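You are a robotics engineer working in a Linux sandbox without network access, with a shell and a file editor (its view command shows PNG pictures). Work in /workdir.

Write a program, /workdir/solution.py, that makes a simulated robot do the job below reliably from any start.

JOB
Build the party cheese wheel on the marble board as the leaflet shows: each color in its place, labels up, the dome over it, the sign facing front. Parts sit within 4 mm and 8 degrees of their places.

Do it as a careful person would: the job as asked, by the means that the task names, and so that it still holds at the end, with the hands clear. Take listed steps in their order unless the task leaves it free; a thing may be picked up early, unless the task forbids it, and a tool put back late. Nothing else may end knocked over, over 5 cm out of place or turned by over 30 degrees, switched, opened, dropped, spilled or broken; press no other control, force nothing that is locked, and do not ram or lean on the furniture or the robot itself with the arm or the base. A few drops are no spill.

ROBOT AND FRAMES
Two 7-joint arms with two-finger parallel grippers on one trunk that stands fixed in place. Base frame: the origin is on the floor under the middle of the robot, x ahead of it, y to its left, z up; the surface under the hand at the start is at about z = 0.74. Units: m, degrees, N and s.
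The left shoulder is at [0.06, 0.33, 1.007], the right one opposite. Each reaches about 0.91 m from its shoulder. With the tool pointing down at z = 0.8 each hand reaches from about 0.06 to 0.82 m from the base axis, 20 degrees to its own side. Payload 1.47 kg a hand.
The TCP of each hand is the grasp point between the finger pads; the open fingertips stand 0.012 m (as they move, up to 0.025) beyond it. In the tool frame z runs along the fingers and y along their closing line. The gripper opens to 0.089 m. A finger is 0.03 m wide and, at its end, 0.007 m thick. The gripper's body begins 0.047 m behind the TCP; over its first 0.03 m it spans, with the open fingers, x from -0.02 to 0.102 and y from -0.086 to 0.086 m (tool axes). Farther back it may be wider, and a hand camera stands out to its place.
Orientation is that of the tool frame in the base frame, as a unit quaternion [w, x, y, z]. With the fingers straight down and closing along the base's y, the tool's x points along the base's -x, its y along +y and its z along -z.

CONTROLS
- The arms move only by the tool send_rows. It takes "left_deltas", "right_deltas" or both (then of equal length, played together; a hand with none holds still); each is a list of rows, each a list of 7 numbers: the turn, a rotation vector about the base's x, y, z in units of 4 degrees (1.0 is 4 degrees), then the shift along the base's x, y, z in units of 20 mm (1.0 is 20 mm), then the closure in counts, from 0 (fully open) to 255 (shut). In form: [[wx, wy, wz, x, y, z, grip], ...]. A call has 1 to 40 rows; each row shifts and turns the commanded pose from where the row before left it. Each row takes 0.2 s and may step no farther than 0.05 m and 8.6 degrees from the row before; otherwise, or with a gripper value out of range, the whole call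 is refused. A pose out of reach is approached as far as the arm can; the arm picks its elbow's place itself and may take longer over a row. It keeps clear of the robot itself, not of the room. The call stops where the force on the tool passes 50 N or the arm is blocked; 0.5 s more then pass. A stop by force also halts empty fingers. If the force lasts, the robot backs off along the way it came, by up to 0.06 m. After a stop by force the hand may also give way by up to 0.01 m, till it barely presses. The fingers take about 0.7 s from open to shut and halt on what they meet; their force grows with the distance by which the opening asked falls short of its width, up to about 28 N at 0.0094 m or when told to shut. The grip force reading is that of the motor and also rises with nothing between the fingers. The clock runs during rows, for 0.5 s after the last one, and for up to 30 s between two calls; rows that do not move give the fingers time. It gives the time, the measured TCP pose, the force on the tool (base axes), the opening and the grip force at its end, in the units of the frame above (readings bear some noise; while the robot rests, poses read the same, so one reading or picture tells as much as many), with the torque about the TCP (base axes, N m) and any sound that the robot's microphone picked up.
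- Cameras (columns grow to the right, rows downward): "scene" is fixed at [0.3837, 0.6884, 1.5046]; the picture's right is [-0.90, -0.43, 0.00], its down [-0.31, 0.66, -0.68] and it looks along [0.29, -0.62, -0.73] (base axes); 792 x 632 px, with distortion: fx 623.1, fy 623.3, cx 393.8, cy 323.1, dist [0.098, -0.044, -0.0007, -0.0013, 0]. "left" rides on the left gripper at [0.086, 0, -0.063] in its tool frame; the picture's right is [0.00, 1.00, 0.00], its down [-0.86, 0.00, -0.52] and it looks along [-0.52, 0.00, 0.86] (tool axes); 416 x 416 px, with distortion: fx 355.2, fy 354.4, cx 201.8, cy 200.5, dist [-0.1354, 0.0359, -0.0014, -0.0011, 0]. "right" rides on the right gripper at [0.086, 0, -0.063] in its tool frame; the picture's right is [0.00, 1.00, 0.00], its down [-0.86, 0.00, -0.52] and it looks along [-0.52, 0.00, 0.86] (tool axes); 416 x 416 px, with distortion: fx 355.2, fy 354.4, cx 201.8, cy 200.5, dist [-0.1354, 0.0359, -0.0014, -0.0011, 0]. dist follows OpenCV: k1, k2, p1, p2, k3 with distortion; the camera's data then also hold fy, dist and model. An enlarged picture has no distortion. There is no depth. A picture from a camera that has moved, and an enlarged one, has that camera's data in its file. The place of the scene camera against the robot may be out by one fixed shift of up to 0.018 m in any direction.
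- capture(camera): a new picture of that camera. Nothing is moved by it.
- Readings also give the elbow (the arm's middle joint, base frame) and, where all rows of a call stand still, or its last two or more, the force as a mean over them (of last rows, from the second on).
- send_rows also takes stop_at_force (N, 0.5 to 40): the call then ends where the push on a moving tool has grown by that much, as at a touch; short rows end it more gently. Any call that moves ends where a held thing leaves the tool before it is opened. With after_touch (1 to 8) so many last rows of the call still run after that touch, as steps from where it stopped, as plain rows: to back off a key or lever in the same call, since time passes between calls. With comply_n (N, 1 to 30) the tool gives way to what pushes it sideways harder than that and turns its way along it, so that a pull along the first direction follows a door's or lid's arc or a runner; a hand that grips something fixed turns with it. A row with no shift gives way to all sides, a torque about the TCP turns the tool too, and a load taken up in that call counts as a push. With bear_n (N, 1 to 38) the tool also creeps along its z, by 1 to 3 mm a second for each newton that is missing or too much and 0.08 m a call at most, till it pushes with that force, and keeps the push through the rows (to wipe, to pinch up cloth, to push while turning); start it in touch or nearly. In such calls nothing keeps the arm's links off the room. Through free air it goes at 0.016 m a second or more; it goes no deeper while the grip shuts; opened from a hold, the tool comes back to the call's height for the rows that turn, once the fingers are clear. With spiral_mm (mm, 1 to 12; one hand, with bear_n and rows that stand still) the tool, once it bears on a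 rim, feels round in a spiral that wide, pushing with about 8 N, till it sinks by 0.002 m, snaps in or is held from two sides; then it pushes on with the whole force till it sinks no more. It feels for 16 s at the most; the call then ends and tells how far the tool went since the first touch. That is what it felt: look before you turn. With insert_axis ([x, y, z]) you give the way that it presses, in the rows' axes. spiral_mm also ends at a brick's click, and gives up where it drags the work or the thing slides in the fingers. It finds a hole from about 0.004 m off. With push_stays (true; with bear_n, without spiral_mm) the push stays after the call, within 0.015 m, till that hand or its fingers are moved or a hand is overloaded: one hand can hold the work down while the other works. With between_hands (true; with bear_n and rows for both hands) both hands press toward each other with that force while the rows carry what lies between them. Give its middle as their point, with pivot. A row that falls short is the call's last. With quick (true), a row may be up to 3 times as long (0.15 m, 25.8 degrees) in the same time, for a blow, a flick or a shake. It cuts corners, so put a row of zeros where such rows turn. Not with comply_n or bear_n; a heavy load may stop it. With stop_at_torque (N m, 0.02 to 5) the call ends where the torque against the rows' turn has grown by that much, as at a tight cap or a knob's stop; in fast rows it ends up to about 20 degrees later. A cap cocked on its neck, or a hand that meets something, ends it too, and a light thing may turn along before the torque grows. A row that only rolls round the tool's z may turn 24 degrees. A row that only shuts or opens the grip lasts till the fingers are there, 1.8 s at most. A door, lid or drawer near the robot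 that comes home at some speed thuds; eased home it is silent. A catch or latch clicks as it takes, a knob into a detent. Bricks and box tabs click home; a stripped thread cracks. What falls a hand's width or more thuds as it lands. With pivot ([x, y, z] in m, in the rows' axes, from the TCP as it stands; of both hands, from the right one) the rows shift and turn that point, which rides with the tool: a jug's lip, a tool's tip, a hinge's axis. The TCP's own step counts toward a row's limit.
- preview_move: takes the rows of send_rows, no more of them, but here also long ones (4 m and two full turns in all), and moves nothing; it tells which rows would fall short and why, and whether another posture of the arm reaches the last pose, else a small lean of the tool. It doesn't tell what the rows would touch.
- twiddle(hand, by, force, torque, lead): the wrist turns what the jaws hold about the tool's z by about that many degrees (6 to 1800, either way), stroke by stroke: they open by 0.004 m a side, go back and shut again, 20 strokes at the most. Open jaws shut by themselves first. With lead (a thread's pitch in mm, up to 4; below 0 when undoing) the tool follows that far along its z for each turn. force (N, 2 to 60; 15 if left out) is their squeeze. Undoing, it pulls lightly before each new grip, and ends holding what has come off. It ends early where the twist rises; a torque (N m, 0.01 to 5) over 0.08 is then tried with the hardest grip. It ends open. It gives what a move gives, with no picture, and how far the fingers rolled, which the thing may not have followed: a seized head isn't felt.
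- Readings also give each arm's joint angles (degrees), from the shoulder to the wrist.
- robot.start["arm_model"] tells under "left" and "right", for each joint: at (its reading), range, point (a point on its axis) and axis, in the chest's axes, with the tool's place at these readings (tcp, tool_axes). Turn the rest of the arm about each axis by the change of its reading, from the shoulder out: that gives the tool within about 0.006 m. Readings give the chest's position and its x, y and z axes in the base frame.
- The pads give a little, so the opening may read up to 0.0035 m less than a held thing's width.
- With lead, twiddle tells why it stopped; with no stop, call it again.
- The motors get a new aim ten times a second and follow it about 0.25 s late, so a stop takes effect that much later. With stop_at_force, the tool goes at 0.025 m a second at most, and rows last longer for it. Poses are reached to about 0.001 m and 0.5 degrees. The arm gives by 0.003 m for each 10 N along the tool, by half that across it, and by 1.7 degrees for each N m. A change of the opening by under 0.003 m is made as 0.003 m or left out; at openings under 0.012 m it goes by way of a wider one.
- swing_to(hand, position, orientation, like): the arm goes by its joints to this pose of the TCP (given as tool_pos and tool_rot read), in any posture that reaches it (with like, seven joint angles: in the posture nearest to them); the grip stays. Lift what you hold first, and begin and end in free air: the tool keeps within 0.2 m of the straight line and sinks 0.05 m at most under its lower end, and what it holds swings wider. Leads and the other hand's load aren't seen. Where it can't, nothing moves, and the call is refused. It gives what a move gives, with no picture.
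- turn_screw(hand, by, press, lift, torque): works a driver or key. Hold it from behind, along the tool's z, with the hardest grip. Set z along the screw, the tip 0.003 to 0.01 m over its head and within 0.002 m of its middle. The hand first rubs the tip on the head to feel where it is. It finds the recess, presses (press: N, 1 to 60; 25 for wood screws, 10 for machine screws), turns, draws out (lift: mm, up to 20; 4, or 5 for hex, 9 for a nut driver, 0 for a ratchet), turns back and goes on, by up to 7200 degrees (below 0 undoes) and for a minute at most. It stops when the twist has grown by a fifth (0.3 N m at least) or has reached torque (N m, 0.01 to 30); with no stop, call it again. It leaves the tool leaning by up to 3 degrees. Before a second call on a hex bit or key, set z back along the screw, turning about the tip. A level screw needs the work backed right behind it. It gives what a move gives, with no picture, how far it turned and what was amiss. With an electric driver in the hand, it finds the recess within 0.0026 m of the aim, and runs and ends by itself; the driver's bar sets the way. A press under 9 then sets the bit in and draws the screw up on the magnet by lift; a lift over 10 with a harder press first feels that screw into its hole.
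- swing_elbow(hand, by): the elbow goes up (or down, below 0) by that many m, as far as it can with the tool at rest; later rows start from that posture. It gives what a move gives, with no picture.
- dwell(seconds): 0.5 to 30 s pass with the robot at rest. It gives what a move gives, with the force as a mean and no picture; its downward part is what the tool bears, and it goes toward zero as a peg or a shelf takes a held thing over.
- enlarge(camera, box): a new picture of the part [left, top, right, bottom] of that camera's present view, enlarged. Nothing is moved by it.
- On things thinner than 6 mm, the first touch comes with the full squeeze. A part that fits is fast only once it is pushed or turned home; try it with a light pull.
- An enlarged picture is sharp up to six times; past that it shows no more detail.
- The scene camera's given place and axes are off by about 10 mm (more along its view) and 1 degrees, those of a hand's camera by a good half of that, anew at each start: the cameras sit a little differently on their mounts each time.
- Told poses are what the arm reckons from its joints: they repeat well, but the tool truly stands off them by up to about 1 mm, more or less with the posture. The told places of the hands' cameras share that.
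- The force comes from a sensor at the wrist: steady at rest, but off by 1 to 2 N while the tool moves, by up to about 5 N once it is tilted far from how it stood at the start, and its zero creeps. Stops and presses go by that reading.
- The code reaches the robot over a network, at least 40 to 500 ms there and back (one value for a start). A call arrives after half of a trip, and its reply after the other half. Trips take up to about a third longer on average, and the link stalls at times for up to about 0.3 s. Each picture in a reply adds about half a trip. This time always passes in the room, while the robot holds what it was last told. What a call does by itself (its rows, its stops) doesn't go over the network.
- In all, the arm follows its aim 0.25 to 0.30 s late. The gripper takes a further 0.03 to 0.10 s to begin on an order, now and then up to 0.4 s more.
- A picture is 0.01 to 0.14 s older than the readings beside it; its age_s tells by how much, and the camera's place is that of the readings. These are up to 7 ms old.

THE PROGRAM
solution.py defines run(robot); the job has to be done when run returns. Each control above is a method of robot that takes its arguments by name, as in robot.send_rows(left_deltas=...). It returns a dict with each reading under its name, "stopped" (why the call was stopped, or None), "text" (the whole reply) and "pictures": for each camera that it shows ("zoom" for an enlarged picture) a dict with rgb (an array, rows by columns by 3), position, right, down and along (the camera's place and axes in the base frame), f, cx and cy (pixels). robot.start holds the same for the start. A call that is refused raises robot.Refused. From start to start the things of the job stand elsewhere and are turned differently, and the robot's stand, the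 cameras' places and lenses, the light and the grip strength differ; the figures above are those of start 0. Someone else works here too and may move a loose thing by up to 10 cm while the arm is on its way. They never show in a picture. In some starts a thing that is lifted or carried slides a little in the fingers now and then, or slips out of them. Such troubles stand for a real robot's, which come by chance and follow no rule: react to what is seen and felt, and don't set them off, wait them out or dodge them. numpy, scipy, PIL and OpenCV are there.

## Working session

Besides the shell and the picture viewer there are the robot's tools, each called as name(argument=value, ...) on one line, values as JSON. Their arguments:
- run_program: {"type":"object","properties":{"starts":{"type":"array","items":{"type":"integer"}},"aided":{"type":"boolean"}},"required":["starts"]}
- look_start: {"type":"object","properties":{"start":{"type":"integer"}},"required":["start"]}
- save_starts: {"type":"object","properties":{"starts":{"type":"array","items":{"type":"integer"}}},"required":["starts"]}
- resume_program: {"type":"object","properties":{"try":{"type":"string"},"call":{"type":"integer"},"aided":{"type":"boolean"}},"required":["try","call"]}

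Start 0 reads:
time_s: 0.0
left_tool_pos: [0.4036, 0.2265, 1.0551]
left_tool_rot: [0.001, 0.0, 1.0, 0.0]
left_contact_force: [0.0, 0.0, 0.0]
left_torque: [0.0, 0.0, 0.0]
left_width: 0.0888
left_grip_force: 0.1
left_joint angles: [82.6, -40.5, -47.4, 123.6, -28.7, 86.8, -135.3]
left_elbow: [0.0771, 0.497, 1.253]
right_tool_pos: [0.451, -0.1039, 1.0301]
right_tool_rot: [0.001, -0.001, 1.0, 0.0]
right_contact_force: [0.0, 0.0, 0.0]
right_torque: [0.0, 0.0, 0.0]
right_width: 0.0888
right_grip_force: 0.1
right_joint angles: [30.2, -5.3, -0.2, 112.4, -0.1, 72.8, -150.0]
right_elbow: [0.0819, -0.3168, 1.3038]
chest position: [0.0, -0.0001, 1.007]
chest axes: [[1.0, 0.0, 0.0], [0.0, 1.0, 0.0], [0.0, 0.0, 1.0]]
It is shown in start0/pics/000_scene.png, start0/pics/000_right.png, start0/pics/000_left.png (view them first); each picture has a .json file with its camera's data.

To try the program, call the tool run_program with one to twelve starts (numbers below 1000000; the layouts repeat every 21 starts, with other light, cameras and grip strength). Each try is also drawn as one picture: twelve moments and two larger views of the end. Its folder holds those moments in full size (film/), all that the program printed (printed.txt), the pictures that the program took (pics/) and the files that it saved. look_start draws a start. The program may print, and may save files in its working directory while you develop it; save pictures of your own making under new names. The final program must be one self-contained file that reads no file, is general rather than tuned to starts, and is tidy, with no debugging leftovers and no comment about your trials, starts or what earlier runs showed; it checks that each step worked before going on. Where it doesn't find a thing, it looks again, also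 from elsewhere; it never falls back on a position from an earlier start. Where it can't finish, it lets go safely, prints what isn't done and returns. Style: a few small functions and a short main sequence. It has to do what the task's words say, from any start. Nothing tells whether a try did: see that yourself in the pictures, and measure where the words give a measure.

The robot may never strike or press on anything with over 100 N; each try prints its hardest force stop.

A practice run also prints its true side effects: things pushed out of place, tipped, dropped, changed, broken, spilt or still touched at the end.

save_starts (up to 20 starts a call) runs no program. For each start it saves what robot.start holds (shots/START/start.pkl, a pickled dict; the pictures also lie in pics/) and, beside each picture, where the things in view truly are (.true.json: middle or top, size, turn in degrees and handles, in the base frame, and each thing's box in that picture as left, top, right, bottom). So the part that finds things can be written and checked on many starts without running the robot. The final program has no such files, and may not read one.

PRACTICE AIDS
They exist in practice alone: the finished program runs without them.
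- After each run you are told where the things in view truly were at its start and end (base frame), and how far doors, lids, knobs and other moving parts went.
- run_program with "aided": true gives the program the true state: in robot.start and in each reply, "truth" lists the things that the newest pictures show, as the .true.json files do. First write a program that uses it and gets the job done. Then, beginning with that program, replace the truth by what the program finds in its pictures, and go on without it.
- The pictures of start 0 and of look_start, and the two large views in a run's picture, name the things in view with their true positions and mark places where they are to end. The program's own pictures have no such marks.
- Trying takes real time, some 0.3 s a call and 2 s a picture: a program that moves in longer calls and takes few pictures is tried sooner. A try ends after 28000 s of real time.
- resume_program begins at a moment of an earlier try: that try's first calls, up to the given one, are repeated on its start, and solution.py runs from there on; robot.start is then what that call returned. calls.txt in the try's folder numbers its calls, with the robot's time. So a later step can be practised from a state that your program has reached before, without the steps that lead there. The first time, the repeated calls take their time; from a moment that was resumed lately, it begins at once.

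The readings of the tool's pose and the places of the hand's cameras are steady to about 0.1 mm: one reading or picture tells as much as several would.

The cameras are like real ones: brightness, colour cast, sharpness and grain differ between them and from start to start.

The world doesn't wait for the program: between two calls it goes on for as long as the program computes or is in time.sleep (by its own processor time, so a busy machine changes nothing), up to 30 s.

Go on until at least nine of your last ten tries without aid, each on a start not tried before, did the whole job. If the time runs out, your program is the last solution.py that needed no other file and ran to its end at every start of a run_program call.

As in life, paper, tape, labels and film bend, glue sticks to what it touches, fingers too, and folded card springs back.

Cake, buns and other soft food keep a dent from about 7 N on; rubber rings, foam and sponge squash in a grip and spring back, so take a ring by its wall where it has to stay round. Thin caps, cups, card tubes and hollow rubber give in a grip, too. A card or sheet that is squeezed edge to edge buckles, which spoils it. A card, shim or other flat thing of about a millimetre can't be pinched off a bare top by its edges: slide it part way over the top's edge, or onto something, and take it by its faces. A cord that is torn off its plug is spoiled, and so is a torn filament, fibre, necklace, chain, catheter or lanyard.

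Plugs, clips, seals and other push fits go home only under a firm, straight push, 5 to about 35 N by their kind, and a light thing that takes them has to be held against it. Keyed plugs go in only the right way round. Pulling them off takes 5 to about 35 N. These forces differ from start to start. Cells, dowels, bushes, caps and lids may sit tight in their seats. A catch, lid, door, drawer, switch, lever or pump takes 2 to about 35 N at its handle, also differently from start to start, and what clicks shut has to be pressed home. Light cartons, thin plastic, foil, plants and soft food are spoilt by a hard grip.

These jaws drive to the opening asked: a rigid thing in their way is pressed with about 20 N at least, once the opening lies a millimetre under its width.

```bash
cd /workdir; ls -laR . | head -50; cat start0/pics/*.json; nproc; free -g; python3 -c "import cv2, scipy, numpy; print(cv2.__version__, scipy.__version__, numpy.__version__)"
```

```text
.:
total 16
drwxr-xr-x  4 agent agent 4096 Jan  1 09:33 .
drwxr-xr-x 22 root  root  4096 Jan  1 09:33 ..
drwxr-xr-x  2 agent agent 4096 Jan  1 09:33 pics
drwxr-xr-x  3 agent agent 4096 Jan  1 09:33 start0

./pics:
total 8
drwxr-xr-x 2 agent agent 4096 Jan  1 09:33 .
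drwxr-xr-x 4 agent agent 4096 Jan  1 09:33 ..

./start0:
total 12
drwxr-xr-x 3 agent agent 4096 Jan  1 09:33 .
drwxr-xr-x 4 agent agent 4096 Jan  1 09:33 ..
drwxr-xr-x 2 agent agent 4096 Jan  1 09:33 pics

./start0/pics:
total 1100
drwxr-xr-x 2 agent agent   4096 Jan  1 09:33 .
drwxr-xr-x 3 agent agent   4096 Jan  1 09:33 ..
-rw-r--r-- 1 agent agent    274 Jan  1  1970 000_left.json
-rw-r--r-- 1 agent agent 223285 Jan  1  1970 000_left.png
-rw-r--r-- 1 agent agent    270 Jan  1  1970 000_right.json
-rw-r--r-- 1 agent agent 236300 Jan  1  1970 000_right.png
-rw-r--r-- 1 agent agent    277 Jan  1  1970 000_scene.json
-rw-r--r-- 1 agent agent 642947 Jan  1  1970 000_scene.png
{"position": [0.3179, 0.2262, 1.1175], "right": [0.0017, 1.0, 0.0012], "down": [0.8552, -0.002, 0.5183], "along": [0.5183, 0.0002, -0.8552], "f": 355.2, "cx": 201.8, "cy": 200.5, "fy": 354.4, "dist": [-0.1354, 0.0359, -0.0014, -0.0011, 0], "model": "radial", "age_s": 0.024}{"position": [0.3653, -0.1037, 1.0938], "right": [0.0001, 1.0, 0.0], "down": [0.8552, -0.0001, 0.5183], "along": [0.5183, 0.0, -0.8552], "f": 355.2, "cx": 201.8, "cy": 200.5, "fy": 354.4, "dist": [-0.1354, 0.0359, -0.0014, -0.0011, 0], "model": "radial", "age_s": 0.043}{"position": [0.3837, 0.6884, 1.5046], "right": [-0.9048, -0.4258, 0.0], "down": [-0.3107, 0.6603, -0.6837], "along": [0.2911, -0.6187, -0.7297], "f": 623.1, "cx": 393.8, "cy": 323.1, "fy": 623.3, "dist": [0.098, -0.044, -0.0007, -0.0013, 0], "model": "radial", "age_s": 0.097}2
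               total        used        free      shared  buff/cache   available
Mem:               3           0           3           0           0           3
Swap:              0           0           0
4.12.0 1.16.1 2.3.5
```

View /workdir/start0/pics/000_scene.png

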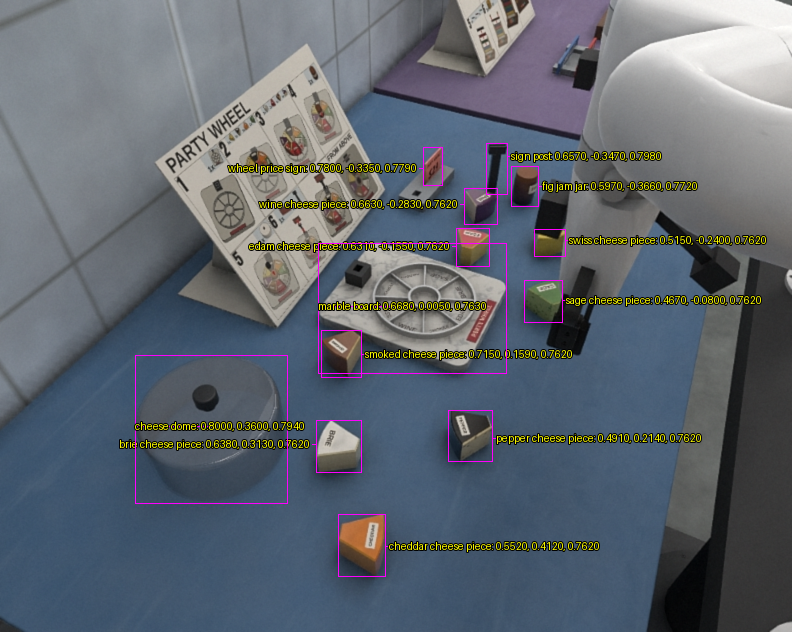

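View /workdir/start0/pics/000_right.png

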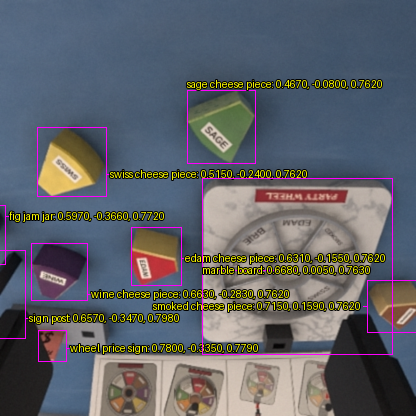

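View /workdir/start0/pics/000_left.png

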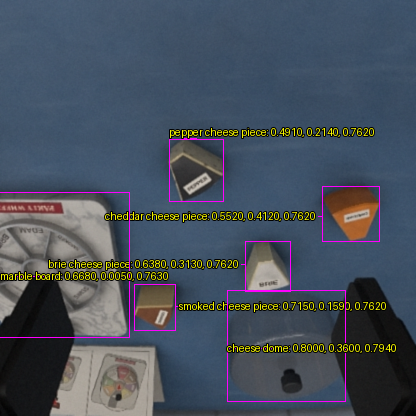

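save_starts(starts=[0,1,2,3,4,5,6,7,8,9,10,11,12,13,14,15,16,17,18,19])

```text
shots/0: start.pkl, pics/000_scene.true.json, pics/000_right.true.json, pics/000_left.true.json
shots/1: start.pkl, pics/000_scene.true.json, pics/000_right.true.json, pics/000_left.true.json
shots/2: start.pkl, pics/000_scene.true.json, pics/000_right.true.json, pics/000_left.true.json
shots/3: start.pkl, pics/000_scene.true.json, pics/000_right.true.json, pics/000_left.true.json
shots/4: start.pkl, pics/000_scene.true.json, pics/000_right.true.json, pics/000_left.true.json
shots/5: start.pkl, pics/000_scene.true.json, pics/000_right.true.json, pics/000_left.true.json
shots/6: start.pkl, pics/000_scene.true.json, pics/000_right.true.json, pics/000_left.true.json
shots/7: start.pkl, pics/000_scene.true.json, pics/000_right.true.json, pics/000_left.true.json
shots/8: start.pkl, pics/000_scene.true.json, pics/000_right.true.json, pics/000_left.true.json
shots/9: start.pkl, pics/000_scene.true.json, pics/000_right.true.json, pics/000_left.true.json
shots/10: start.pkl, pics/000_scene.true.json, pics/000_right.true.json, pics/000_left.true.json
shots/11: start.pkl, pics/000_scene.true.json, pics/000_right.true.json, pics/000_left.true.json
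shots/12: start.pkl, pics/000_scene.true.json, pics/000_right.true.json, pics/000_left.true.json
shots/13: start.pkl, pics/000_scene.true.json, pics/000_right.true.json, pics/000_left.true.json
shots/14: start.pkl, pics/000_scene.true.json, pics/000_right.true.json, pics/000_left.true.json
shots/15: start.pkl, pics/000_scene.true.json, pics/000_right.true.json, pics/000_left.true.json
shots/16: start.pkl, pics/000_scene.true.json, pics/000_right.true.json, pics/000_left.true.json
shots/17: start.pkl, pics/000_scene.true.json, pics/000_right.true.json, pics/000_left.true.json
shots/18: start.pkl, pics/000_scene.true.json, pics/000_right.true.json, pics/000_left.true.json
shots/19: start.pkl, pics/000_scene.true.json, pics/000_right.true.json, pics/000_left.true.json
```

```bash
cd /workdir; ls -la shots/0 shots/0/pics; cat shots/0/pics/000_scene.true.json; python3 -c "
import pickle
d=pickle.load(open('shots/0/start.pkl','rb'))
for k,v in d.items():
    if k=='pictures':
        for c,p in v.items(): print(c,{a:(b if a!='rgb' else b.shape) for a,b in p.items()})
    else: print(k,':',v)
"
```

```text
shots/0:
total 2500
drwxr-xr-x  3 agent agent    4096 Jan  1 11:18 .
drwxr-xr-x 22 agent agent    4096 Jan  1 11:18 ..
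drwxr-xr-x  2 agent agent    4096 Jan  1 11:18 pics
-rw-r--r--  1 agent agent 2544947 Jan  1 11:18 start.pkl

shots/0/pics:
total 1108
drwxr-xr-x 2 agent agent   4096 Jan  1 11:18 .
drwxr-xr-x 3 agent agent   4096 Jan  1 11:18 ..
-rw-r--r-- 1 agent agent    274 Jan  1  1970 000_left.json
-rw-r--r-- 1 agent agent 221268 Jan  1  1970 000_left.png
-rw-r--r-- 1 agent agent   2118 Jan  1  1970 000_left.true.json
-rw-r--r-- 1 agent agent    270 Jan  1  1970 000_right.json
-rw-r--r-- 1 agent agent 226250 Jan  1  1970 000_right.png
-rw-r--r-- 1 agent agent   2196 Jan  1  1970 000_right.true.json
-rw-r--r-- 1 agent agent    277 Jan  1  1970 000_scene.json
-rw-r--r-- 1 agent agent 644701 Jan  1  1970 000_scene.png
-rw-r--r-- 1 agent agent   2321 Jan  1  1970 000_scene.true.json
{"time_s": 0.0, "things": [{"name": "edam cheese piece", "centre": [0.631, -0.155, 0.762], "size": [0.057, 0.052, 0.044], "yaw": 6.0, "tilt": 0, "foot_top_z": [0.74, 0.784], "box": [456, 228, 489, 266]}, {"name": "brie cheese piece", "centre": [0.638, 0.313, 0.762], "size": [0.057, 0.052, 0.044], "yaw": 101.0, "tilt": 0, "foot_top_z": [0.74, 0.784], "box": [316, 420, 361, 472]}, {"name": "sage cheese piece", "centre": [0.467, -0.08, 0.762], "size": [0.057, 0.052, 0.044], "yaw": 45.0, "tilt": 0, "foot_top_z": [0.74, 0.784], "box": [524, 280, 562, 322]}, {"name": "cheddar cheese piece", "centre": [0.552, 0.412, 0.762], "size": [0.057, 0.052, 0.044], "yaw": -73.0, "tilt": 0, "foot_top_z": [0.74, 0.784], "box": [338, 514, 385, 576]}, {"name": "pepper cheese piece", "centre": [0.491, 0.214, 0.762], "size": [0.057, 0.052, 0.044], "yaw": 127.0, "tilt": 0, "foot_top_z": [0.74, 0.784], "box": [448, 410, 492, 461]}, {"name": "swiss cheese piece", "centre": [0.515, -0.24, 0.762], "size": [0.057, 0.052, 0.044], "yaw":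 -141.0, "tilt": 0, "foot_top_z": [0.74, 0.784], "box": [534, 229, 565, 256]}, {"name": "wine cheese piece", "centre": [0.663, -0.283, 0.762], "size": [0.057, 0.052, 0.044], "yaw": -113.0, "tilt": 0, "foot_top_z": [0.74, 0.784], "box": [464, 188, 497, 224]}, {"name": "smoked cheese piece", "centre": [0.715, 0.159, 0.762], "size": [0.057, 0.052, 0.044], "yaw": 162.0, "tilt": 0, "foot_top_z": [0.74, 0.784], "box": [321, 330, 361, 377]}, {"name": "fig jam jar", "centre": [0.597, -0.366, 0.772], "size": [0.044, 0.044, 0.064], "yaw": -75.0, "tilt": 0, "foot_top_z": [0.74, 0.804], "box": [511, 166, 538, 206]}, {"name": "cheese dome", "centre": [0.8, 0.36, 0.794], "size": [0.179, 0.179, 0.109], "yaw": -89.0, "tilt": 0, "foot_top_z": [0.74, 0.849], "box": [135, 355, 287, 503]}, {"name": "sign post", "centre": [0.657, -0.347, 0.798], "size": [0.032, 0.012, 0.116], "yaw": -152.0, "tilt": 0, "foot_top_z": [0.74, 0.856], "box": [486, 143, 507, 194]}, {"name": "wheel price sign", "centre": [0.78, -0.335, 0.779], "size": [0.07, 0.003, 0.058], "yaw": -94.0, "tilt": 1, "foot_top_z": [0.75, 0.808], "box": [423, 147, 442, 185]}, {"name": "marble board", "centre": [0.668, 0.005, 0.763], "size": [0.21, 0.26, 0.046], "yaw": -90.0, "tilt": 0, "foot_top_z": [0.74, 0.786], "box": [318, 243, 506, 373]}]}stopped : None
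text : time_s: 0.0
left_tool_pos: [0.4036, 0.2265, 1.0551]
left_tool_rot: [0.001, 0.0, 1.0, 0.0]
left_contact_force: [0.0, 0.0, 0.0]
left_torque: [0.0, 0.0, 0.0]
left_width: 0.0888
left_grip_force: 0.1
left_joint angles: [82.6, -40.5, -47.4, 123.6, -28.7, 86.8, -135.3]
left_elbow: [0.0771, 0.497, 1.253]
right_tool_pos: [0.451, -0.1039, 1.0301]
right_tool_rot: [0.001, -0.001, 1.0, 0.0]
right_contact_force: [0.0, 0.0, 0.0]
right_torque: [0.0, 0.0, 0.0]
right_width: 0.0888
right_grip_force: 0.1
right_joint angles: [30.2, -5.3, -0.2, 112.4, -0.1, 72.8, -150.0]
right_elbow: [0.0819, -0.3168, 1.3038]
chest position: [0.0, -0.0001, 1.007]
chest axes: [[1.0, 0.0, 0.0], [0.0, 1.0, 0.0], [0.0, 0.0, 1.0]]
time_s : 0.0
left_tool_pos : [0.4036, 0.2265, 1.0551]
left_tool_rot : [0.001, 0.0, 1.0, 0.0]
left_contact_force : [0.0, 0.0, 0.0]
left_torque : [0.0, 0.0, 0.0]
left_width : 0.0888
left_grip_force : 0.1
left_joint angles : [82.6, -40.5, -47.4, 123.6, -28.7, 86.8, -135.3]
left_elbow : [0.0771, 0.497, 1.253]
right_tool_pos : [0.451, -0.1039, 1.0301]
right_tool_rot : [0.001, -0.001, 1.0, 0.0]
right_contact_force : [0.0, 0.0, 0.0]
right_torque : [0.0, 0.0, 0.0]
right_width : 0.0888
right_grip_force : 0.1
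right_joint angles : [30.2, -5.3, -0.2, 112.4, -0.1, 72.8, -150.0]
right_elbow : [0.0819, -0.3168, 1.3038]
chest position : [0.0, -0.0001, 1.007]
chest axes : [[1.0, 0.0, 0.0], [0.0, 1.0, 0.0], [0.0, 0.0, 1.0]]
scene {'position': array([0.3837, 0.6884, 1.5046]), 'right': array([-0.9048, -0.4258,  0.    ]), 'down': array([-0.3107,  0.6603, -0.6837]), 'along': array([ 0.2911, -0.6187, -0.7297]), 'f': 623.1, 'cx': 393.8, 'cy': 323.1, 'fy': 623.3, 'dist': array([ 0.098 , -0.044 , -0.0007, -0.0013,  0.    ]), 'model': 'radial', 'age_s': 0.097, 'rgb': (632, 792, 3)}
right {'position': array([ 0.3653, -0.1037,  1.0938]), 'right': array([1.e-04, 1.e+00, 0.e+00]), 'down': array([ 8.552e-01, -1.000e-04,  5.183e-01]), 'along': array([ 0.5183,  0.    , -0.8552]), 'f': 355.2, 'cx': 201.8, 'cy': 200.5, 'fy': 354.4, 'dist': array([-0.1354,  0.0359, -0.0014, -0.0011,  0.    ]), 'model': 'radial', 'age_s': 0.043, 'rgb': (416, 416, 3)}
left {'position': array([0.3179, 0.2262, 1.1175]), 'right': array([0.0017, 1.    , 0.0012]), 'down': array([ 0.8552, -0.002 ,  0.5183]), 'along': array([ 5.183e-01,  2.000e-04, -8.552e-01]), 'f': 355.2, 'cx': 201.8, 'cy': 200.5, 'fy': 354.4, 'dist': array([-0.1354,  0.0359, -0.0014, -0.0011,  0.    ]), 'model': 'radial', 'age_s': 0.024, 'rgb': (416, 416, 3)}
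arm_model : {'left': {'at': [82.64, -40.48, -47.43, 123.6, -28.68, 86.79, -135.27], 'range': [[-175.0, 175.0], [-116.0, 118.0], [-175.0, 175.0], [-3.0, 181.0], [-175.0, 175.0], [-95.0, 178.0], [-175.0, 175.0]], 'point': [[0.06, 0.33, 0.0], [0.06, 0.33, 0.0], [0.0356, 0.5186, 0.2229], [0.0774, 0.4968, 0.2459], [0.3491, 0.2798, 0.295], [0.3491, 0.2798, 0.295], [0.4033, 0.2263, 0.198]], 'axis': [[0.0, 0.0, -1.0], [0.9918, 0.1281, 0.0], [0.0832, -0.6438, -0.7607], [0.5992, 0.6422, -0.478], [-0.7093, 0.7028, 0.0552], [0.7039, 0.7103, 0.0013], [-0.0015, -0.0004, 1.0]], 'slides': [False, False, False, False, False, False, False], 'tcp': [0.4035, 0.2264, 0.0482], 'tool_axes': [[-1.0, 0.0002, -0.0015], [0.0002, 1.0, 0.0004], [0.0015, 0.0004, -1.0]]}, 'right': {'at': [30.25, -5.27, -0.17, 112.38, -0.09, 72.84, -149.97], 'range': [[-175.0, 175.0], [-116.0, 118.0], [-175.0, 175.0], [-3.0, 181.0], [-175.0, 175.0], [-95.0, 178.0], [-175.0, 175.0]], 'point': [[0.06, -0.33, 0.0], [0.06, -0.33, 0.0], [0.0367, -0.3436, 0.2918], [0.082, -0.3174, 0.2966], [0.385, -0.1419, 0.2699], [0.385, -0.1419, 0.2699], [0.4509, -0.1038, 0.1729]], 'axis': [[0.0, 0.0, 1.0], [-0.5037, 0.8639, 0.0], [-0.0794, -0.0463, 0.9958], [-0.5012, 0.8654, 0.0003], [0.827, 0.479, -0.2943], [-0.5016, 0.8651, -0.0013], [0.0013, -0.0007, -1.0]], 'slides': [False, False, False, False, False, False, False], 'tcp': [0.4511, -0.1039, 0.0231], 'tool_axes': [[-1.0, -0.0012, -0.0013], [-0.0012, 1.0, -0.0007], [0.0013, -0.0007, -1.0]]}}
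```

save_starts(starts=[20])

```text
shots/20: start.pkl, pics/000_scene.true.json, pics/000_right.true.json, pics/000_left.true.json
```

```bash
cd /workdir; mkdir -p dev; cat > dev/mont.py <<'E'
import sys, numpy as np
from PIL import Image, ImageDraw
def mont(files, out, cols, scale=1.0, labels=None):
    ims=[Image.open(f).convert('RGB') if isinstance(f,str) else Image.fromarray(f) for f in files]
    ims=[im.resize((int(im.width*scale),int(im.height*scale)),Image.LANCZOS) for im in ims]
    w=max(i.width for i in ims);h=max(i.height for i in ims)
    rows=(len(ims)+cols-1)//cols
    M=Image.new('RGB',(w*cols,h*rows))
    for k,im in enumerate(ims):
        d=ImageDraw.Draw(im); d.text((3,3),str(labels[k]) if labels else (files[k][-30:] if isinstance(files[k],str) else str(k)),fill=(255,255,0))
        M.paste(im,((k%cols)*w,(k//cols)*h))
    M.save(out)
if __name__=='__main__':
    mont(sys.argv[4:],sys.argv[1],int(sys.argv[2]),float(sys.argv[3]))
E
python3 dev/mont.py dev/m1.png 3 0.8 shots/{1,2,3,4,5,6}/pics/000_scene.png
python3 dev/mont.py dev/m2.png 3 0.8 shots/{7,8,9,10,11,12}/pics/000_scene.png
python3 dev/mont.py dev/m3.png 3 0.7 shots/{13,14,15,16,17,18,19,20}/pics/000_scene.png
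python3 - <<'E'
import json,pickle
for s in range(21):
    T={}
    for c in ('scene','left','right'):
        for t in json.load(open(f'shots/{s}/pics/000_{c}.true.json'))['things']: T[t['name']]=t
    d=pickle.load(open(f'shots/{s}/start.pkl','rb'))
    print('==',s,d['left_tool_pos'],d['right_tool_pos'],d['chest position'],d['pictures']['scene']['position'])
    for n,t in T.items(): print('  ',n,t['centre'],t['size'],t['yaw'],t['tilt'])
E
```

```text
== 0 [0.4036, 0.2265, 1.0551] [0.451, -0.1039, 1.0301] [0.0, -0.0001, 1.007] [0.3837 0.6884 1.5046]
   edam cheese piece [0.631, -0.155, 0.762] [0.057, 0.052, 0.044] 6.0 0
   brie cheese piece [0.638, 0.313, 0.762] [0.057, 0.052, 0.044] 101.0 0
   sage cheese piece [0.467, -0.08, 0.762] [0.057, 0.052, 0.044] 45.0 0
   cheddar cheese piece [0.552, 0.412, 0.762] [0.057, 0.052, 0.044] -73.0 0
   pepper cheese piece [0.491, 0.214, 0.762] [0.057, 0.052, 0.044] 127.0 0
   swiss cheese piece [0.515, -0.24, 0.762] [0.057, 0.052, 0.044] -141.0 0
   wine cheese piece [0.663, -0.283, 0.762] [0.057, 0.052, 0.044] -113.0 0
   smoked cheese piece [0.715, 0.159, 0.762] [0.057, 0.052, 0.044] 162.0 0
   fig jam jar [0.597, -0.366, 0.772] [0.044, 0.044, 0.064] -75.0 0
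   cheese dome [0.8, 0.36, 0.794] [0.179, 0.179, 0.109] -89.0 0
   sign post [0.657, -0.347, 0.798] [0.032, 0.012, 0.116] -152.0 0
   wheel price sign [0.78, -0.335, 0.779] [0.07, 0.003, 0.058] -94.0 1
   marble board [0.668, 0.005, 0.763] [0.21, 0.26, 0.046] -90.0 0
== 1 [0.4158, 0.2046, 1.0425] [0.4528, -0.0956, 1.0203] [-0.0, 0.0001, 1.007] [ 0.3387 -0.6245  1.5943]
   edam cheese piece [0.38, -0.15, 0.762] [0.057, 0.052, 0.044] -114.0 0
   brie cheese piece [0.75, 0.17, 0.762] [0.057, 0.052, 0.044] -76.0 0
   sage cheese piece [0.579, -0.21, 0.762] [0.057, 0.052, 0.044] 9.0 0
   cheddar cheese piece [0.395, 0.142, 0.762] [0.057, 0.052, 0.044] -127.0 0
   pepper cheese piece [0.551, 0.217, 0.762] [0.057, 0.052, 0.044] 63.0 0
   swiss cheese piece [0.577, -0.309, 0.762] [0.057, 0.052, 0.044] 48.0 0
   wine cheese piece [0.483, -0.017, 0.762] [0.057, 0.052, 0.044] 146.0 0
   smoked cheese piece [0.64, 0.281, 0.762] [0.057, 0.052, 0.044] 124.0 0
   fig jam jar [0.744, -0.4, 0.772] [0.044, 0.044, 0.064] -19.0 0
   cheese dome [0.819, 0.358, 0.794] [0.179, 0.179, 0.109] 13.0 0
   sign post [0.747, -0.309, 0.798] [0.032, 0.012, 0.116] -71.0 0
   wheel price sign [0.837, -0.332, 0.779] [0.07, 0.003, 0.058] -114.0 1
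   marble board [0.668, 0.005, 0.763] [0.21, 0.26, 0.046] -90.0 0
== 2 [0.3685, 0.1312, 1.082] [0.3926, -0.2453, 1.0617] [-0.0001, -0.0001, 1.007] [-0.0711 -1.3625  1.7806]
   edam cheese piece [0.533, -0.288, 0.762] [0.057, 0.052, 0.044] 150.0 0
   brie cheese piece [0.495, 0.113, 0.762] [0.057, 0.052, 0.044] -30.0 0
   sage cheese piece [0.675, -0.22, 0.762] [0.057, 0.052, 0.044] 63.0 0
   cheddar cheese piece [0.401, -0.118, 0.762] [0.057, 0.052, 0.044] -163.0 0
   pepper cheese piece [0.374, 0.092, 0.762] [0.057, 0.052, 0.044] 100.0 0
   swiss cheese piece [0.413, -0.336, 0.762] [0.057, 0.052, 0.044] 16.0 0
   wine cheese piece [0.375, -0.21, 0.762] [0.057, 0.052, 0.044] -89.0 0
   smoked cheese piece [0.748, 0.129, 0.762] [0.057, 0.052, 0.044] -122.0 0
   fig jam jar [0.783, -0.203, 0.772] [0.044, 0.044, 0.064] 110.0 0
   cheese dome [0.745, 0.367, 0.794] [0.179, 0.179, 0.109] -89.0 0
   sign post [0.595, -0.364, 0.798] [0.032, 0.012, 0.116] -74.0 0
   wheel price sign [0.694, -0.429, 0.779] [0.07, 0.003, 0.058] -76.0 1
   marble board [0.618, -0.045, 0.763] [0.21, 0.26, 0.046] -90.0 0
== 3 [0.4093, 0.2158, 1.0912] [0.4234, -0.1872, 1.0468] [0.0001, 0.0, 1.0071] [ 0.2402 -0.7718  1.4227]
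   edam cheese piece [0.539, -0.366, 0.762] [0.057, 0.052, 0.044] -154.0 0
   brie cheese piece [0.418, 0.195, 0.762] [0.057, 0.052, 0.044] -113.0 0
   sage cheese piece [0.747, -0.166, 0.762] [0.057, 0.052, 0.044] -56.0 0
   cheddar cheese piece [0.529, 0.411, 0.762] [0.057, 0.052, 0.044] -50.0 0
   pepper cheese piece [0.423, -0.11, 0.762] [0.057, 0.052, 0.044] 61.0 0
   swiss cheese piece [0.548, -0.159, 0.762] [0.057, 0.052, 0.044] -166.0 0
   wine cheese piece [0.647, -0.304, 0.762] [0.057, 0.052, 0.044] -52.0 0
   smoked cheese piece [0.525, 0.304, 0.762] [0.057, 0.052, 0.044] 160.0 0
   fig jam jar [0.801, -0.427, 0.772] [0.044, 0.044, 0.064] -147.0 0
   cheese dome [0.7, 0.337, 0.794] [0.179, 0.179, 0.109] -91.0 0
   sign post [0.646, -0.467, 0.798] [0.032, 0.012, 0.116] 35.0 0
   wheel price sign [0.731, -0.334, 0.779] [0.07, 0.003, 0.058] -90.0 1
   marble board [0.618, 0.005, 0.763] [0.21, 0.26, 0.046] -90.0 0
   sign block [0.73, -0.31, 0.751] [0.14, 0.056, 0.022] -90.0 0
== 4 [0.3679, 0.1342, 1.0808] [0.4251, -0.1832, 1.0282] [0.0001, 0.0003, 1.007] [0.2279 0.7319 1.5355]
   edam cheese piece [0.448, -0.101, 0.762] [0.057, 0.052, 0.044] -135.0 0
   brie cheese piece [0.533, 0.31, 0.762] [0.057, 0.052, 0.044] 116.0 0
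   sage cheese piece [0.602, -0.412, 0.762] [0.057, 0.052, 0.044] -175.0 0
   cheddar cheese piece [0.434, 0.048, 0.762] [0.057, 0.052, 0.044] -114.0 0
   pepper cheese piece [0.552, 0.182, 0.762] [0.057, 0.052, 0.044] -34.0 0
   swiss cheese piece [0.639, -0.249, 0.762] [0.057, 0.052, 0.044] 74.0 0
   wine cheese piece [0.456, -0.274, 0.762] [0.057, 0.052, 0.044] -143.0 0
   smoked cheese piece [0.732, 0.178, 0.762] [0.057, 0.052, 0.044] -165.0 0
   fig jam jar [0.634, -0.149, 0.772] [0.044, 0.044, 0.064] 28.0 0
   cheese dome [0.731, 0.384, 0.794] [0.179, 0.179, 0.109] -61.0 0
   sign post [0.822, -0.406, 0.798] [0.032, 0.012, 0.116] 62.0 0
   wheel price sign [0.782, -0.286, 0.779] [0.07, 0.003, 0.058] -97.0 1
   marble board [0.668, 0.005, 0.763] [0.21, 0.26, 0.046] -90.0 0
== 5 [0.4625, 0.0169, 1.0585] [0.4485, -0.4578, 1.0263] [-0.0001, 0.0001, 1.0071] [ 9.0000e-04 -1.0306e+00  2.2444e+00]
   edam cheese piece [0.535, -0.57, 0.762] [0.057, 0.052, 0.044] 41.0 0
   brie cheese piece [0.401, 0.012, 0.762] [0.057, 0.052, 0.044] 124.0 0
   sage cheese piece [0.645, -0.46, 0.762] [0.057, 0.052, 0.044] 169.0 0
   cheddar cheese piece [0.392, -0.108, 0.762] [0.057, 0.052, 0.044] -157.0 0
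   pepper cheese piece [0.51, 0.047, 0.762] [0.057, 0.052, 0.044] -51.0 0
   swiss cheese piece [0.523, -0.471, 0.762] [0.057, 0.052, 0.044] 113.0 0
   wine cheese piece [0.605, -0.371, 0.762] [0.057, 0.052, 0.044] -119.0 0
   smoked cheese piece [0.607, 0.047, 0.762] [0.057, 0.052, 0.044] 82.0 0
   fig jam jar [0.335, -0.205, 0.772] [0.044, 0.044, 0.064] 111.0 0
   cheese dome [0.884, 0.159, 0.794] [0.179, 0.179, 0.109] 3.0 0
   sign post [0.749, -0.317, 0.798] [0.032, 0.012, 0.116] -131.0 0
   wheel price sign [0.731, -0.484, 0.779] [0.07, 0.003, 0.058] -90.0 1
   marble board [0.618, -0.145, 0.763] [0.21, 0.26, 0.046] -90.0 0
   sign block [0.73, -0.46, 0.751] [0.14, 0.056, 0.022] -90.0 0
== 6 [0.4389, 0.1469, 1.0115] [0.4278, -0.1778, 1.0251] [0.0002, -0.0, 1.007] [ 0.2677 -0.8225  1.5113]
   edam cheese piece [0.431, -0.213, 0.762] [0.057, 0.052, 0.044] 5.0 0
   brie cheese piece [0.597, 0.08, 0.762] [0.057, 0.052, 0.044] -45.0 0
   sage cheese piece [0.621, -0.277, 0.762] [0.057, 0.052, 0.044] 115.0 0
   cheddar cheese piece [0.611, 0.236, 0.762] [0.057, 0.052, 0.044] -76.0 0
   pepper cheese piece [0.438, 0.065, 0.762] [0.057, 0.052, 0.044] 162.0 0
   swiss cheese piece [0.496, -0.487, 0.762] [0.057, 0.052, 0.044] 112.0 0
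   wine cheese piece [0.348, -0.321, 0.762] [0.057, 0.052, 0.044] 155.0 0
   smoked cheese piece [0.513, 0.308, 0.762] [0.057, 0.052, 0.044] 30.0 0
   fig jam jar [0.764, -0.496, 0.772] [0.044, 0.044, 0.064] 40.0 0
   cheese dome [0.778, 0.201, 0.794] [0.179, 0.179, 0.109] -22.0 0
   sign post [0.727, -0.249, 0.798] [0.032, 0.012, 0.116] -84.0 0
   wheel price sign [0.674, -0.485, 0.779] [0.07, 0.003, 0.058] -73.0 1
   marble board [0.618, -0.095, 0.763] [0.21, 0.26, 0.046] -90.0 0
== 7 [0.4025, 0.2285, 1.0747] [0.4544, -0.0866, 1.0103] [0.0001, -0.0002, 1.0071] [ 0.3572 -0.2872  1.828 ]
   edam cheese piece [0.355, -0.058, 0.762] [0.057, 0.052, 0.044] -19.0 0
   brie cheese piece [0.591, 0.188, 0.762] [0.057, 0.052, 0.044] -15.0 0
   sage cheese piece [0.548, -0.172, 0.762] [0.057, 0.052, 0.044] 167.0 0
   cheddar cheese piece [0.422, 0.275, 0.762] [0.057, 0.052, 0.044] -175.0 0
   pepper cheese piece [0.427, 0.143, 0.762] [0.057, 0.052, 0.044] -142.0 0
   swiss cheese piece [0.379, -0.222, 0.762] [0.057, 0.052, 0.044] -157.0 0
   wine cheese piece [0.742, -0.144, 0.762] [0.057, 0.052, 0.044] 175.0 0
   smoked cheese piece [0.435, 0.372, 0.762] [0.057, 0.052, 0.044] -66.0 0
   fig jam jar [0.68, 0.173, 0.772] [0.044, 0.044, 0.064] -127.0 0
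   cheese dome [0.753, 0.411, 0.794] [0.179, 0.179, 0.109] 123.0 0
   sign post [0.592, -0.236, 0.798] [0.032, 0.012, 0.116] -71.0 0
   wheel price sign [0.764, -0.359, 0.779] [0.07, 0.003, 0.058] -78.0 1
   marble board [0.618, 0.005, 0.763] [0.21, 0.26, 0.046] -90.0 0
== 8 [0.5537, 0.3458, 1.0334] [0.4481, -0.1151, 1.0129] [-0.0002, 0.0003, 1.0071] [ 0.2487 -0.7649  1.4748]
   edam cheese piece [0.819, -0.39, 0.762] [0.057, 0.052, 0.044] 47.0 0
   brie cheese piece [0.409, 0.047, 0.762] [0.057, 0.052, 0.044] 101.0 0
   sage cheese piece [0.41, -0.347, 0.762] [0.057, 0.052, 0.044] -71.0 0
   cheddar cheese piece [0.489, 0.313, 0.762] [0.057, 0.052, 0.044] 158.0 0
   pepper cheese piece [0.729, 0.168, 0.762] [0.057, 0.052, 0.044] 74.0 0
   swiss cheese piece [0.543, -0.2, 0.762] [0.057, 0.052, 0.044] -164.0 0
   wine cheese piece [0.442, -0.164, 0.762] [0.057, 0.052, 0.044] 69.0 0
   smoked cheese piece [0.539, 0.172, 0.762] [0.057, 0.052, 0.044] 7.0 0
   fig jam jar [0.505, -0.276, 0.772] [0.044, 0.044, 0.064] -162.0 0
   cheese dome [0.668, 0.417, 0.794] [0.179, 0.179, 0.109] 154.0 0
   sign post [0.624, -0.348, 0.798] [0.032, 0.012, 0.116] 50.0 0
   wheel price sign [0.655, -0.259, 0.779] [0.07, 0.003, 0.058] -94.0 1
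   marble board [0.618, 0.005, 0.763] [0.21, 0.26, 0.046] -90.0 0
   sign block [0.656, -0.235, 0.751] [0.14, 0.056, 0.022] -94.0 0
== 9 [0.4848, 0.2921, 1.0113] [0.444, -0.1301, 0.996] [-0.0, 0.0, 1.0072] [ 0.3351 -0.6407  1.4447]
   edam cheese piece [0.405, -0.048, 0.762] [0.057, 0.052, 0.044] -63.0 0
   brie cheese piece [0.695, 0.206, 0.762] [0.057, 0.052, 0.044] -179.0 0
   sage cheese piece [0.555, -0.102, 0.762] [0.057, 0.052, 0.044] -95.0 0
   cheddar cheese piece [0.561, 0.259, 0.762] [0.057, 0.052, 0.044] 92.0 0
   pepper cheese piece [0.494, 0.428, 0.762] [0.057, 0.052, 0.044] 159.0 0
   swiss cheese piece [0.433, -0.305, 0.762] [0.057, 0.052, 0.044] 114.0 0
   wine cheese piece [0.61, -0.303, 0.762] [0.057, 0.052, 0.044] -116.0 0
   smoked cheese piece [0.618, 0.359, 0.762] [0.057, 0.052, 0.044] 22.0 0
   fig jam jar [0.765, -0.168, 0.772] [0.044, 0.044, 0.064] -41.0 0
   cheese dome [0.811, 0.376, 0.794] [0.179, 0.179, 0.109] -101.0 0
   sign post [0.657, -0.086, 0.798] [0.032, 0.012, 0.116] -36.0 0
   wheel price sign [0.719, -0.321, 0.779] [0.07, 0.003, 0.058] -93.0 1
   marble board [0.618, 0.055, 0.763] [0.21, 0.26, 0.046] -90.0 0
   sign block [0.72, -0.297, 0.751] [0.14, 0.056, 0.022] -93.0 0
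== 10 [0.3996, 0.2332, 1.0627] [0.481, -0.1224, 1.0186] [-0.0001, 0.0002, 1.0069] [-0.0308 -0.7555  2.2702]
   edam cheese piece [0.698, -0.202, 0.762] [0.057, 0.052, 0.044] -86.0 0
   brie cheese piece [0.737, 0.114, 0.762] [0.057, 0.052, 0.044] 96.0 0
   sage cheese piece [0.438, -0.358, 0.762] [0.057, 0.052, 0.044] 61.0 0
   cheddar cheese piece [0.536, 0.37, 0.762] [0.057, 0.052, 0.044] 6.0 0
   pepper cheese piece [0.421, 0.129, 0.762] [0.057, 0.052, 0.044] -101.0 0
   swiss cheese piece [0.546, -0.327, 0.762] [0.057, 0.052, 0.044] -158.0 0
   wine cheese piece [0.591, -0.207, 0.762] [0.057, 0.052, 0.044] 83.0 0
   smoked cheese piece [0.56, 0.285, 0.762] [0.057, 0.052, 0.044] -44.0 0
   fig jam jar [0.431, -0.212, 0.772] [0.044, 0.044, 0.064] -18.0 0
   cheese dome [0.802, 0.322, 0.794] [0.179, 0.179, 0.109] 43.0 0
   sign post [0.786, -0.398, 0.798] [0.032, 0.012, 0.116] 127.0 0
   wheel price sign [0.71, -0.425, 0.779] [0.07, 0.003, 0.058] -87.0 1
   marble board [0.618, -0.045, 0.763] [0.21, 0.26, 0.046] -90.0 0
   sign block [0.708, -0.401, 0.751] [0.14, 0.056, 0.022] -87.0 0
== 11 [0.3702, 0.1273, 1.0793] [0.4041, -0.2249, 1.0663] [-0.0001, -0.0, 1.007] [0.2417 1.0268 1.593 ]
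   edam cheese piece [0.542, -0.501, 0.762] [0.057, 0.052, 0.044] -83.0 0
   brie cheese piece [0.648, 0.166, 0.762] [0.057, 0.052, 0.044] -6.0 0
   sage cheese piece [0.375, -0.164, 0.762] [0.057, 0.052, 0.044] -90.0 0
   cheddar cheese piece [0.488, 0.173, 0.762] [0.057, 0.052, 0.044] 11.0 0
   pepper cheese piece [0.386, 0.018, 0.762] [0.057, 0.052, 0.044] 101.0 0
   swiss cheese piece [0.541, -0.4, 0.762] [0.057, 0.052, 0.044] -167.0 0
   wine cheese piece [0.693, -0.324, 0.762] [0.057, 0.052, 0.044] -35.0 0
   smoked cheese piece [0.543, 0.071, 0.762] [0.057, 0.052, 0.044] 96.0 0
   fig jam jar [0.545, -0.283, 0.772] [0.044, 0.044, 0.064] 153.0 0
   cheese dome [0.758, 0.328, 0.794] [0.179, 0.179, 0.109] -112.0 0
   sign post [0.779, 0.073, 0.798] [0.032, 0.012, 0.116] -107.0 0
   wheel price sign [0.747, -0.474, 0.779] [0.07, 0.003, 0.058] -93.0 1
   marble board [0.618, -0.095, 0.763] [0.21, 0.26, 0.046] -90.0 0
== 12 [0.4477, 0.1162, 1.0295] [0.448, -0.3391, 1.0679] [0.0, -0.0001, 1.0071] [ 0.2371 -1.0341  1.652 ]
   edam cheese piece [0.61, -0.423, 0.762] [0.057, 0.052, 0.044] -130.0 0
   brie cheese piece [0.527, 0.168, 0.762] [0.057, 0.052, 0.044] -148.0 0
   sage cheese piece [0.372, -0.349, 0.762] [0.057, 0.052, 0.044] -21.0 0
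   cheddar cheese piece [0.52, 0.018, 0.762] [0.057, 0.052, 0.044] -81.0 0
   pepper cheese piece [0.625, 0.061, 0.762] [0.057, 0.052, 0.044] 132.0 0
   swiss cheese piece [0.694, -0.315, 0.762] [0.057, 0.052, 0.044] -86.0 0
   wine cheese piece [0.502, -0.333, 0.762] [0.057, 0.052, 0.044] 88.0 0
   smoked cheese piece [0.755, 0.013, 0.762] [0.057, 0.052, 0.044] -67.0 0
   fig jam jar [0.778, -0.319, 0.772] [0.044, 0.044, 0.064] -20.0 0
   cheese dome [0.776, 0.165, 0.794] [0.179, 0.179, 0.109] -87.0 0
   sign post [0.533, -0.525, 0.798] [0.032, 0.012, 0.116] 144.0 0
   wheel price sign [0.747, -0.463, 0.779] [0.07, 0.003, 0.058] -114.0 1
   marble board [0.618, -0.145, 0.763] [0.21, 0.26, 0.046] -90.0 0
== 13 [0.379, 0.0971, 1.0844] [0.389, -0.2507, 1.0578] [-0.0001, -0.0, 1.0069] [ 0.3996 -0.6644  1.6031]
   edam cheese piece [0.527, -0.362, 0.762] [0.057, 0.052, 0.044] -85.0 0
   brie cheese piece [0.399, -0.073, 0.762] [0.057, 0.052, 0.044] -173.0 0
   sage cheese piece [0.554, -0.485, 0.762] [0.057, 0.052, 0.044] -150.0 0
   cheddar cheese piece [0.408, 0.163, 0.762] [0.057, 0.052, 0.044] -30.0 0
   pepper cheese piece [0.459, 0.072, 0.762] [0.057, 0.052, 0.044] 180.0 0
   swiss cheese piece [0.632, -0.297, 0.762] [0.057, 0.052, 0.044] -45.0 0
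   wine cheese piece [0.438, -0.272, 0.762] [0.057, 0.052, 0.044] -159.0 0
   smoked cheese piece [0.67, 0.091, 0.762] [0.057, 0.052, 0.044] 23.0 0
   fig jam jar [0.727, -0.26, 0.772] [0.044, 0.044, 0.064] -58.0 0
   cheese dome [0.847, 0.23, 0.794] [0.179, 0.179, 0.109] -147.0 0
   sign post [0.648, -0.377, 0.798] [0.032, 0.012, 0.116] -94.0 0
   wheel price sign [0.761, -0.471, 0.779] [0.07, 0.003, 0.058] -79.0 1
   marble board [0.618, -0.095, 0.763] [0.21, 0.26, 0.046] -90.0 0
== 14 [0.3651, 0.1414, 1.0867] [0.4504, -0.6682, 1.0316] [-0.0, 0.0001, 1.007] [0.3235 0.5183 1.5767]
   edam cheese piece [0.614, -0.356, 0.762] [0.057, 0.052, 0.044] 29.0 0
   brie cheese piece [0.535, 0.172, 0.762] [0.057, 0.052, 0.044] 69.0 0
   sage cheese piece [0.865, -0.405, 0.762] [0.057, 0.052, 0.044] -60.0 0
   cheddar cheese piece [0.683, 0.243, 0.762] [0.057, 0.052, 0.044] -86.0 0
   pepper cheese piece [0.442, 0.301, 0.762] [0.057, 0.052, 0.044] 13.0 0
   swiss cheese piece [0.695, -0.224, 0.762] [0.057, 0.052, 0.044] -32.0 0
   wine cheese piece [0.485, -0.003, 0.762] [0.057, 0.052, 0.044] 166.0 0
   smoked cheese piece [0.651, 0.127, 0.762] [0.057, 0.052, 0.044] 56.0 0
   fig jam jar [0.572, -0.259, 0.772] [0.044, 0.044, 0.064] 51.0 0
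   cheese dome [0.831, 0.271, 0.794] [0.179, 0.179, 0.109] -94.0 0
   sign post [0.682, -0.312, 0.798] [0.032, 0.012, 0.116] -83.0 0
   wheel price sign [0.779, -0.391, 0.779] [0.07, 0.003, 0.058] -86.0 1
== 15 [0.4637, 0.2652, 1.0072] [0.4429, -0.1375, 1.0537] [-0.0, 0.0, 1.0069] [-0.3292 -1.5099  2.1391]
   edam cheese piece [0.578, -0.235, 0.762] [0.057, 0.052, 0.044] 15.0 0
   brie cheese piece [0.541, 0.175, 0.762] [0.057, 0.052, 0.044] -155.0 0
   sage cheese piece [0.514, -0.37, 0.762] [0.057, 0.052, 0.044] -60.0 0
   cheddar cheese piece [0.634, 0.172, 0.762] [0.057, 0.052, 0.044] 109.0 0
   pepper cheese piece [0.395, 0.096, 0.762] [0.057, 0.052, 0.044] 161.0 0
   swiss cheese piece [0.334, -0.17, 0.762] [0.057, 0.052, 0.044] 8.0 0
   wine cheese piece [0.491, -0.161, 0.762] [0.057, 0.052, 0.044] 114.0 0
   smoked cheese piece [0.537, 0.281, 0.762] [0.057, 0.052, 0.044] 147.0 0
   fig jam jar [0.662, -0.417, 0.772] [0.044, 0.044, 0.064] 161.0 0
   cheese dome [0.821, 0.292, 0.794] [0.179, 0.179, 0.109] -93.0 0
   sign post [0.666, -0.288, 0.798] [0.032, 0.012, 0.116] 0.0 0
   wheel price sign [0.74, -0.331, 0.779] [0.07, 0.003, 0.058] -91.0 1
   marble board [0.618, 0.005, 0.763] [0.21, 0.26, 0.046] -90.0 0
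== 16 [0.358, 0.1589, 1.0866] [0.4066, -0.2209, 1.0347] [0.0, 0.0001, 1.0069] [ 0.4723 -0.805   1.4409]
   edam cheese piece [0.464, -0.345, 0.762] [0.057, 0.052, 0.044] -58.0 0
   brie cheese piece [0.577, 0.252, 0.762] [0.057, 0.052, 0.044] -175.0 0
   sage cheese piece [0.75, -0.243, 0.762] [0.057, 0.052, 0.044] 8.0 0
   cheddar cheese piece [0.63, 0.164, 0.762] [0.057, 0.052, 0.044] -69.0 0
   pepper cheese piece [0.469, -0.1, 0.762] [0.057, 0.052, 0.044] 142.0 0
   swiss cheese piece [0.577, -0.315, 0.762] [0.057, 0.052, 0.044] -161.0 0
   wine cheese piece [0.452, -0.249, 0.762] [0.057, 0.052, 0.044] 57.0 0
   smoked cheese piece [0.487, 0.083, 0.762] [0.057, 0.052, 0.044] -7.0 0
   fig jam jar [0.887, -0.385, 0.772] [0.044, 0.044, 0.064] -24.0 0
   cheese dome [0.847, 0.353, 0.794] [0.179, 0.179, 0.109] -63.0 0
   sign post [0.617, -0.219, 0.798] [0.032, 0.012, 0.116] 165.0 0
   wheel price sign [0.761, -0.388, 0.779] [0.07, 0.003, 0.058] -82.0 1
   marble board [0.668, -0.045, 0.763] [0.21, 0.26, 0.046] -90.0 0
== 17 [0.4271, 0.1781, 1.0766] [0.4496, -0.11, 1.0426] [-0.0, -0.0, 1.007] [ 0.3411 -0.7244  1.3453]
   edam cheese piece [0.7, -0.173, 0.762] [0.057, 0.052, 0.044] 34.0 0
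   brie cheese piece [0.688, 0.262, 0.762] [0.057, 0.052, 0.044] -81.0 0
   sage cheese piece [0.457, -0.187, 0.762] [0.057, 0.052, 0.044] 77.0 0
   cheddar cheese piece [0.587, 0.351, 0.762] [0.057, 0.052, 0.044] -6.0 0
   pepper cheese piece [0.632, 0.162, 0.762] [0.057, 0.052, 0.044] 172.0 0
   swiss cheese piece [0.554, -0.171, 0.762] [0.057, 0.052, 0.044] 100.0 0
   wine cheese piece [0.531, -0.291, 0.762] [0.057, 0.052, 0.044] -120.0 0
   smoked cheese piece [0.367, 0.138, 0.762] [0.057, 0.052, 0.044] -29.0 0
   fig jam jar [0.791, -0.357, 0.772] [0.044, 0.044, 0.064] -82.0 0
   cheese dome [0.833, 0.319, 0.794] [0.179, 0.179, 0.109] -90.0 0
   sign post [0.632, -0.303, 0.798] [0.032, 0.012, 0.116] -172.0 0
   wheel price sign [0.697, -0.334, 0.779] [0.07, 0.003, 0.058] -91.0 1
   marble board [0.618, 0.005, 0.763] [0.21, 0.26, 0.046] -90.0 0
   sign block [0.696, -0.31, 0.751] [0.14, 0.056, 0.022] -91.0 0
== 18 [0.4025, 0.2289, 1.0471] [0.4269, -0.1791, 1.0553] [-0.0, 0.0001, 1.0069] [ 0.1544 -0.9161  1.7219]
   edam cheese piece [0.709, -0.366, 0.762] [0.057, 0.052, 0.044] 48.0 0
   brie cheese piece [0.656, 0.171, 0.762] [0.057, 0.052, 0.044] -64.0 0
   sage cheese piece [0.578, -0.346, 0.762] [0.057, 0.052, 0.044] -39.0 0
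   cheddar cheese piece [0.439, 0.303, 0.762] [0.057, 0.052, 0.044] 53.0 0
   pepper cheese piece [0.555, 0.197, 0.762] [0.057, 0.052, 0.044] -69.0 0
   swiss cheese piece [0.512, -0.203, 0.762] [0.057, 0.052, 0.044] -23.0 0
   wine cheese piece [0.485, 0.006, 0.762] [0.057, 0.052, 0.044] 124.0 0
   smoked cheese piece [0.591, 0.291, 0.762] [0.057, 0.052, 0.044] -98.0 0
   fig jam jar [0.421, -0.229, 0.772] [0.044, 0.044, 0.064] -119.0 0
   cheese dome [0.786, 0.357, 0.794] [0.179, 0.179, 0.109] -101.0 0
   sign post [0.695, -0.457, 0.798] [0.032, 0.012, 0.116] -21.0 0
   wheel price sign [0.694, -0.224, 0.779] [0.07, 0.003, 0.058] -69.0 1
   sign block [0.684, -0.202, 0.751] [0.14, 0.056, 0.022] -69.0 0
   marble board [0.668, 0.005, 0.763] [0.21, 0.26, 0.046] -90.0 0
== 19 [0.4245, 0.1837, 1.0051] [0.419, -0.1965, 1.0498] [0.0, 0.0001, 1.0069] [-0.2523 -0.9058  2.132 ]
   edam cheese piece [0.533, -0.287, 0.762] [0.057, 0.052, 0.044] 164.0 0
   brie cheese piece [0.628, 0.095, 0.762] [0.057, 0.052, 0.044] -84.0 0
   sage cheese piece [0.636, -0.315, 0.762] [0.057, 0.052, 0.044] -51.0 0
   cheddar cheese piece [0.491, 0.085, 0.762] [0.057, 0.052, 0.044] 31.0 0
   pepper cheese piece [0.615, 0.211, 0.762] [0.057, 0.052, 0.044] -66.0 0
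   swiss cheese piece [0.638, -0.431, 0.762] [0.057, 0.052, 0.044] 102.0 0
   wine cheese piece [0.384, -0.162, 0.762] [0.057, 0.052, 0.044] -148.0 0
   smoked cheese piece [0.529, 0.331, 0.762] [0.057, 0.052, 0.044] 20.0 0
   fig jam jar [0.779, -0.268, 0.772] [0.044, 0.044, 0.064] 126.0 0
   cheese dome [0.813, 0.292, 0.794] [0.179, 0.179, 0.109] 20.0 0
   sign post [0.612, -0.503, 0.798] [0.032, 0.012, 0.116] 39.0 0
   wheel price sign [0.735, -0.42, 0.779] [0.07, 0.003, 0.058] -117.0 1
   marble board [0.618, -0.095, 0.763] [0.21, 0.26, 0.046] -90.0 0
== 20 [0.4426, 0.1343, 0.993] [0.4782, -0.3042, 1.0161] [0.0, 0.0, 1.0069] [0.1618 0.6612 1.4938]
   edam cheese piece [0.556, -0.184, 0.762] [0.057, 0.052, 0.044] -94.0 0
   brie cheese piece [0.56, 0.176, 0.762] [0.057, 0.052, 0.044] 98.0 0
   sage cheese piece [0.418, -0.193, 0.762] [0.057, 0.052, 0.044] 121.0 0
   cheddar cheese piece [0.443, 0.003, 0.762] [0.057, 0.052, 0.044] 91.0 0
   pepper cheese piece [0.613, 0.277, 0.762] [0.057, 0.052, 0.044] -82.0 0
   swiss cheese piece [0.522, -0.285, 0.762] [0.057, 0.052, 0.044] 19.0 0
   wine cheese piece [0.549, -0.395, 0.762] [0.057, 0.052, 0.044] 3.0 0
   smoked cheese piece [0.442, 0.174, 0.762] [0.057, 0.052, 0.044] 136.0 0
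   fig jam jar [0.809, -0.395, 0.772] [0.044, 0.044, 0.064] -68.0 0
   cheese dome [0.779, 0.317, 0.794] [0.179, 0.179, 0.109] -85.0 0
   sign post [0.781, -0.07, 0.798] [0.032, 0.012, 0.116] -179.0 0
   wheel price sign [0.691, -0.354, 0.779] [0.07, 0.003, 0.058] -88.0 1
   marble board [0.618, 0.005, 0.763] [0.21, 0.26, 0.046] -90.0 0
   sign block [0.689, -0.33, 0.751] [0.14, 0.056, 0.022] -88.0 0
```

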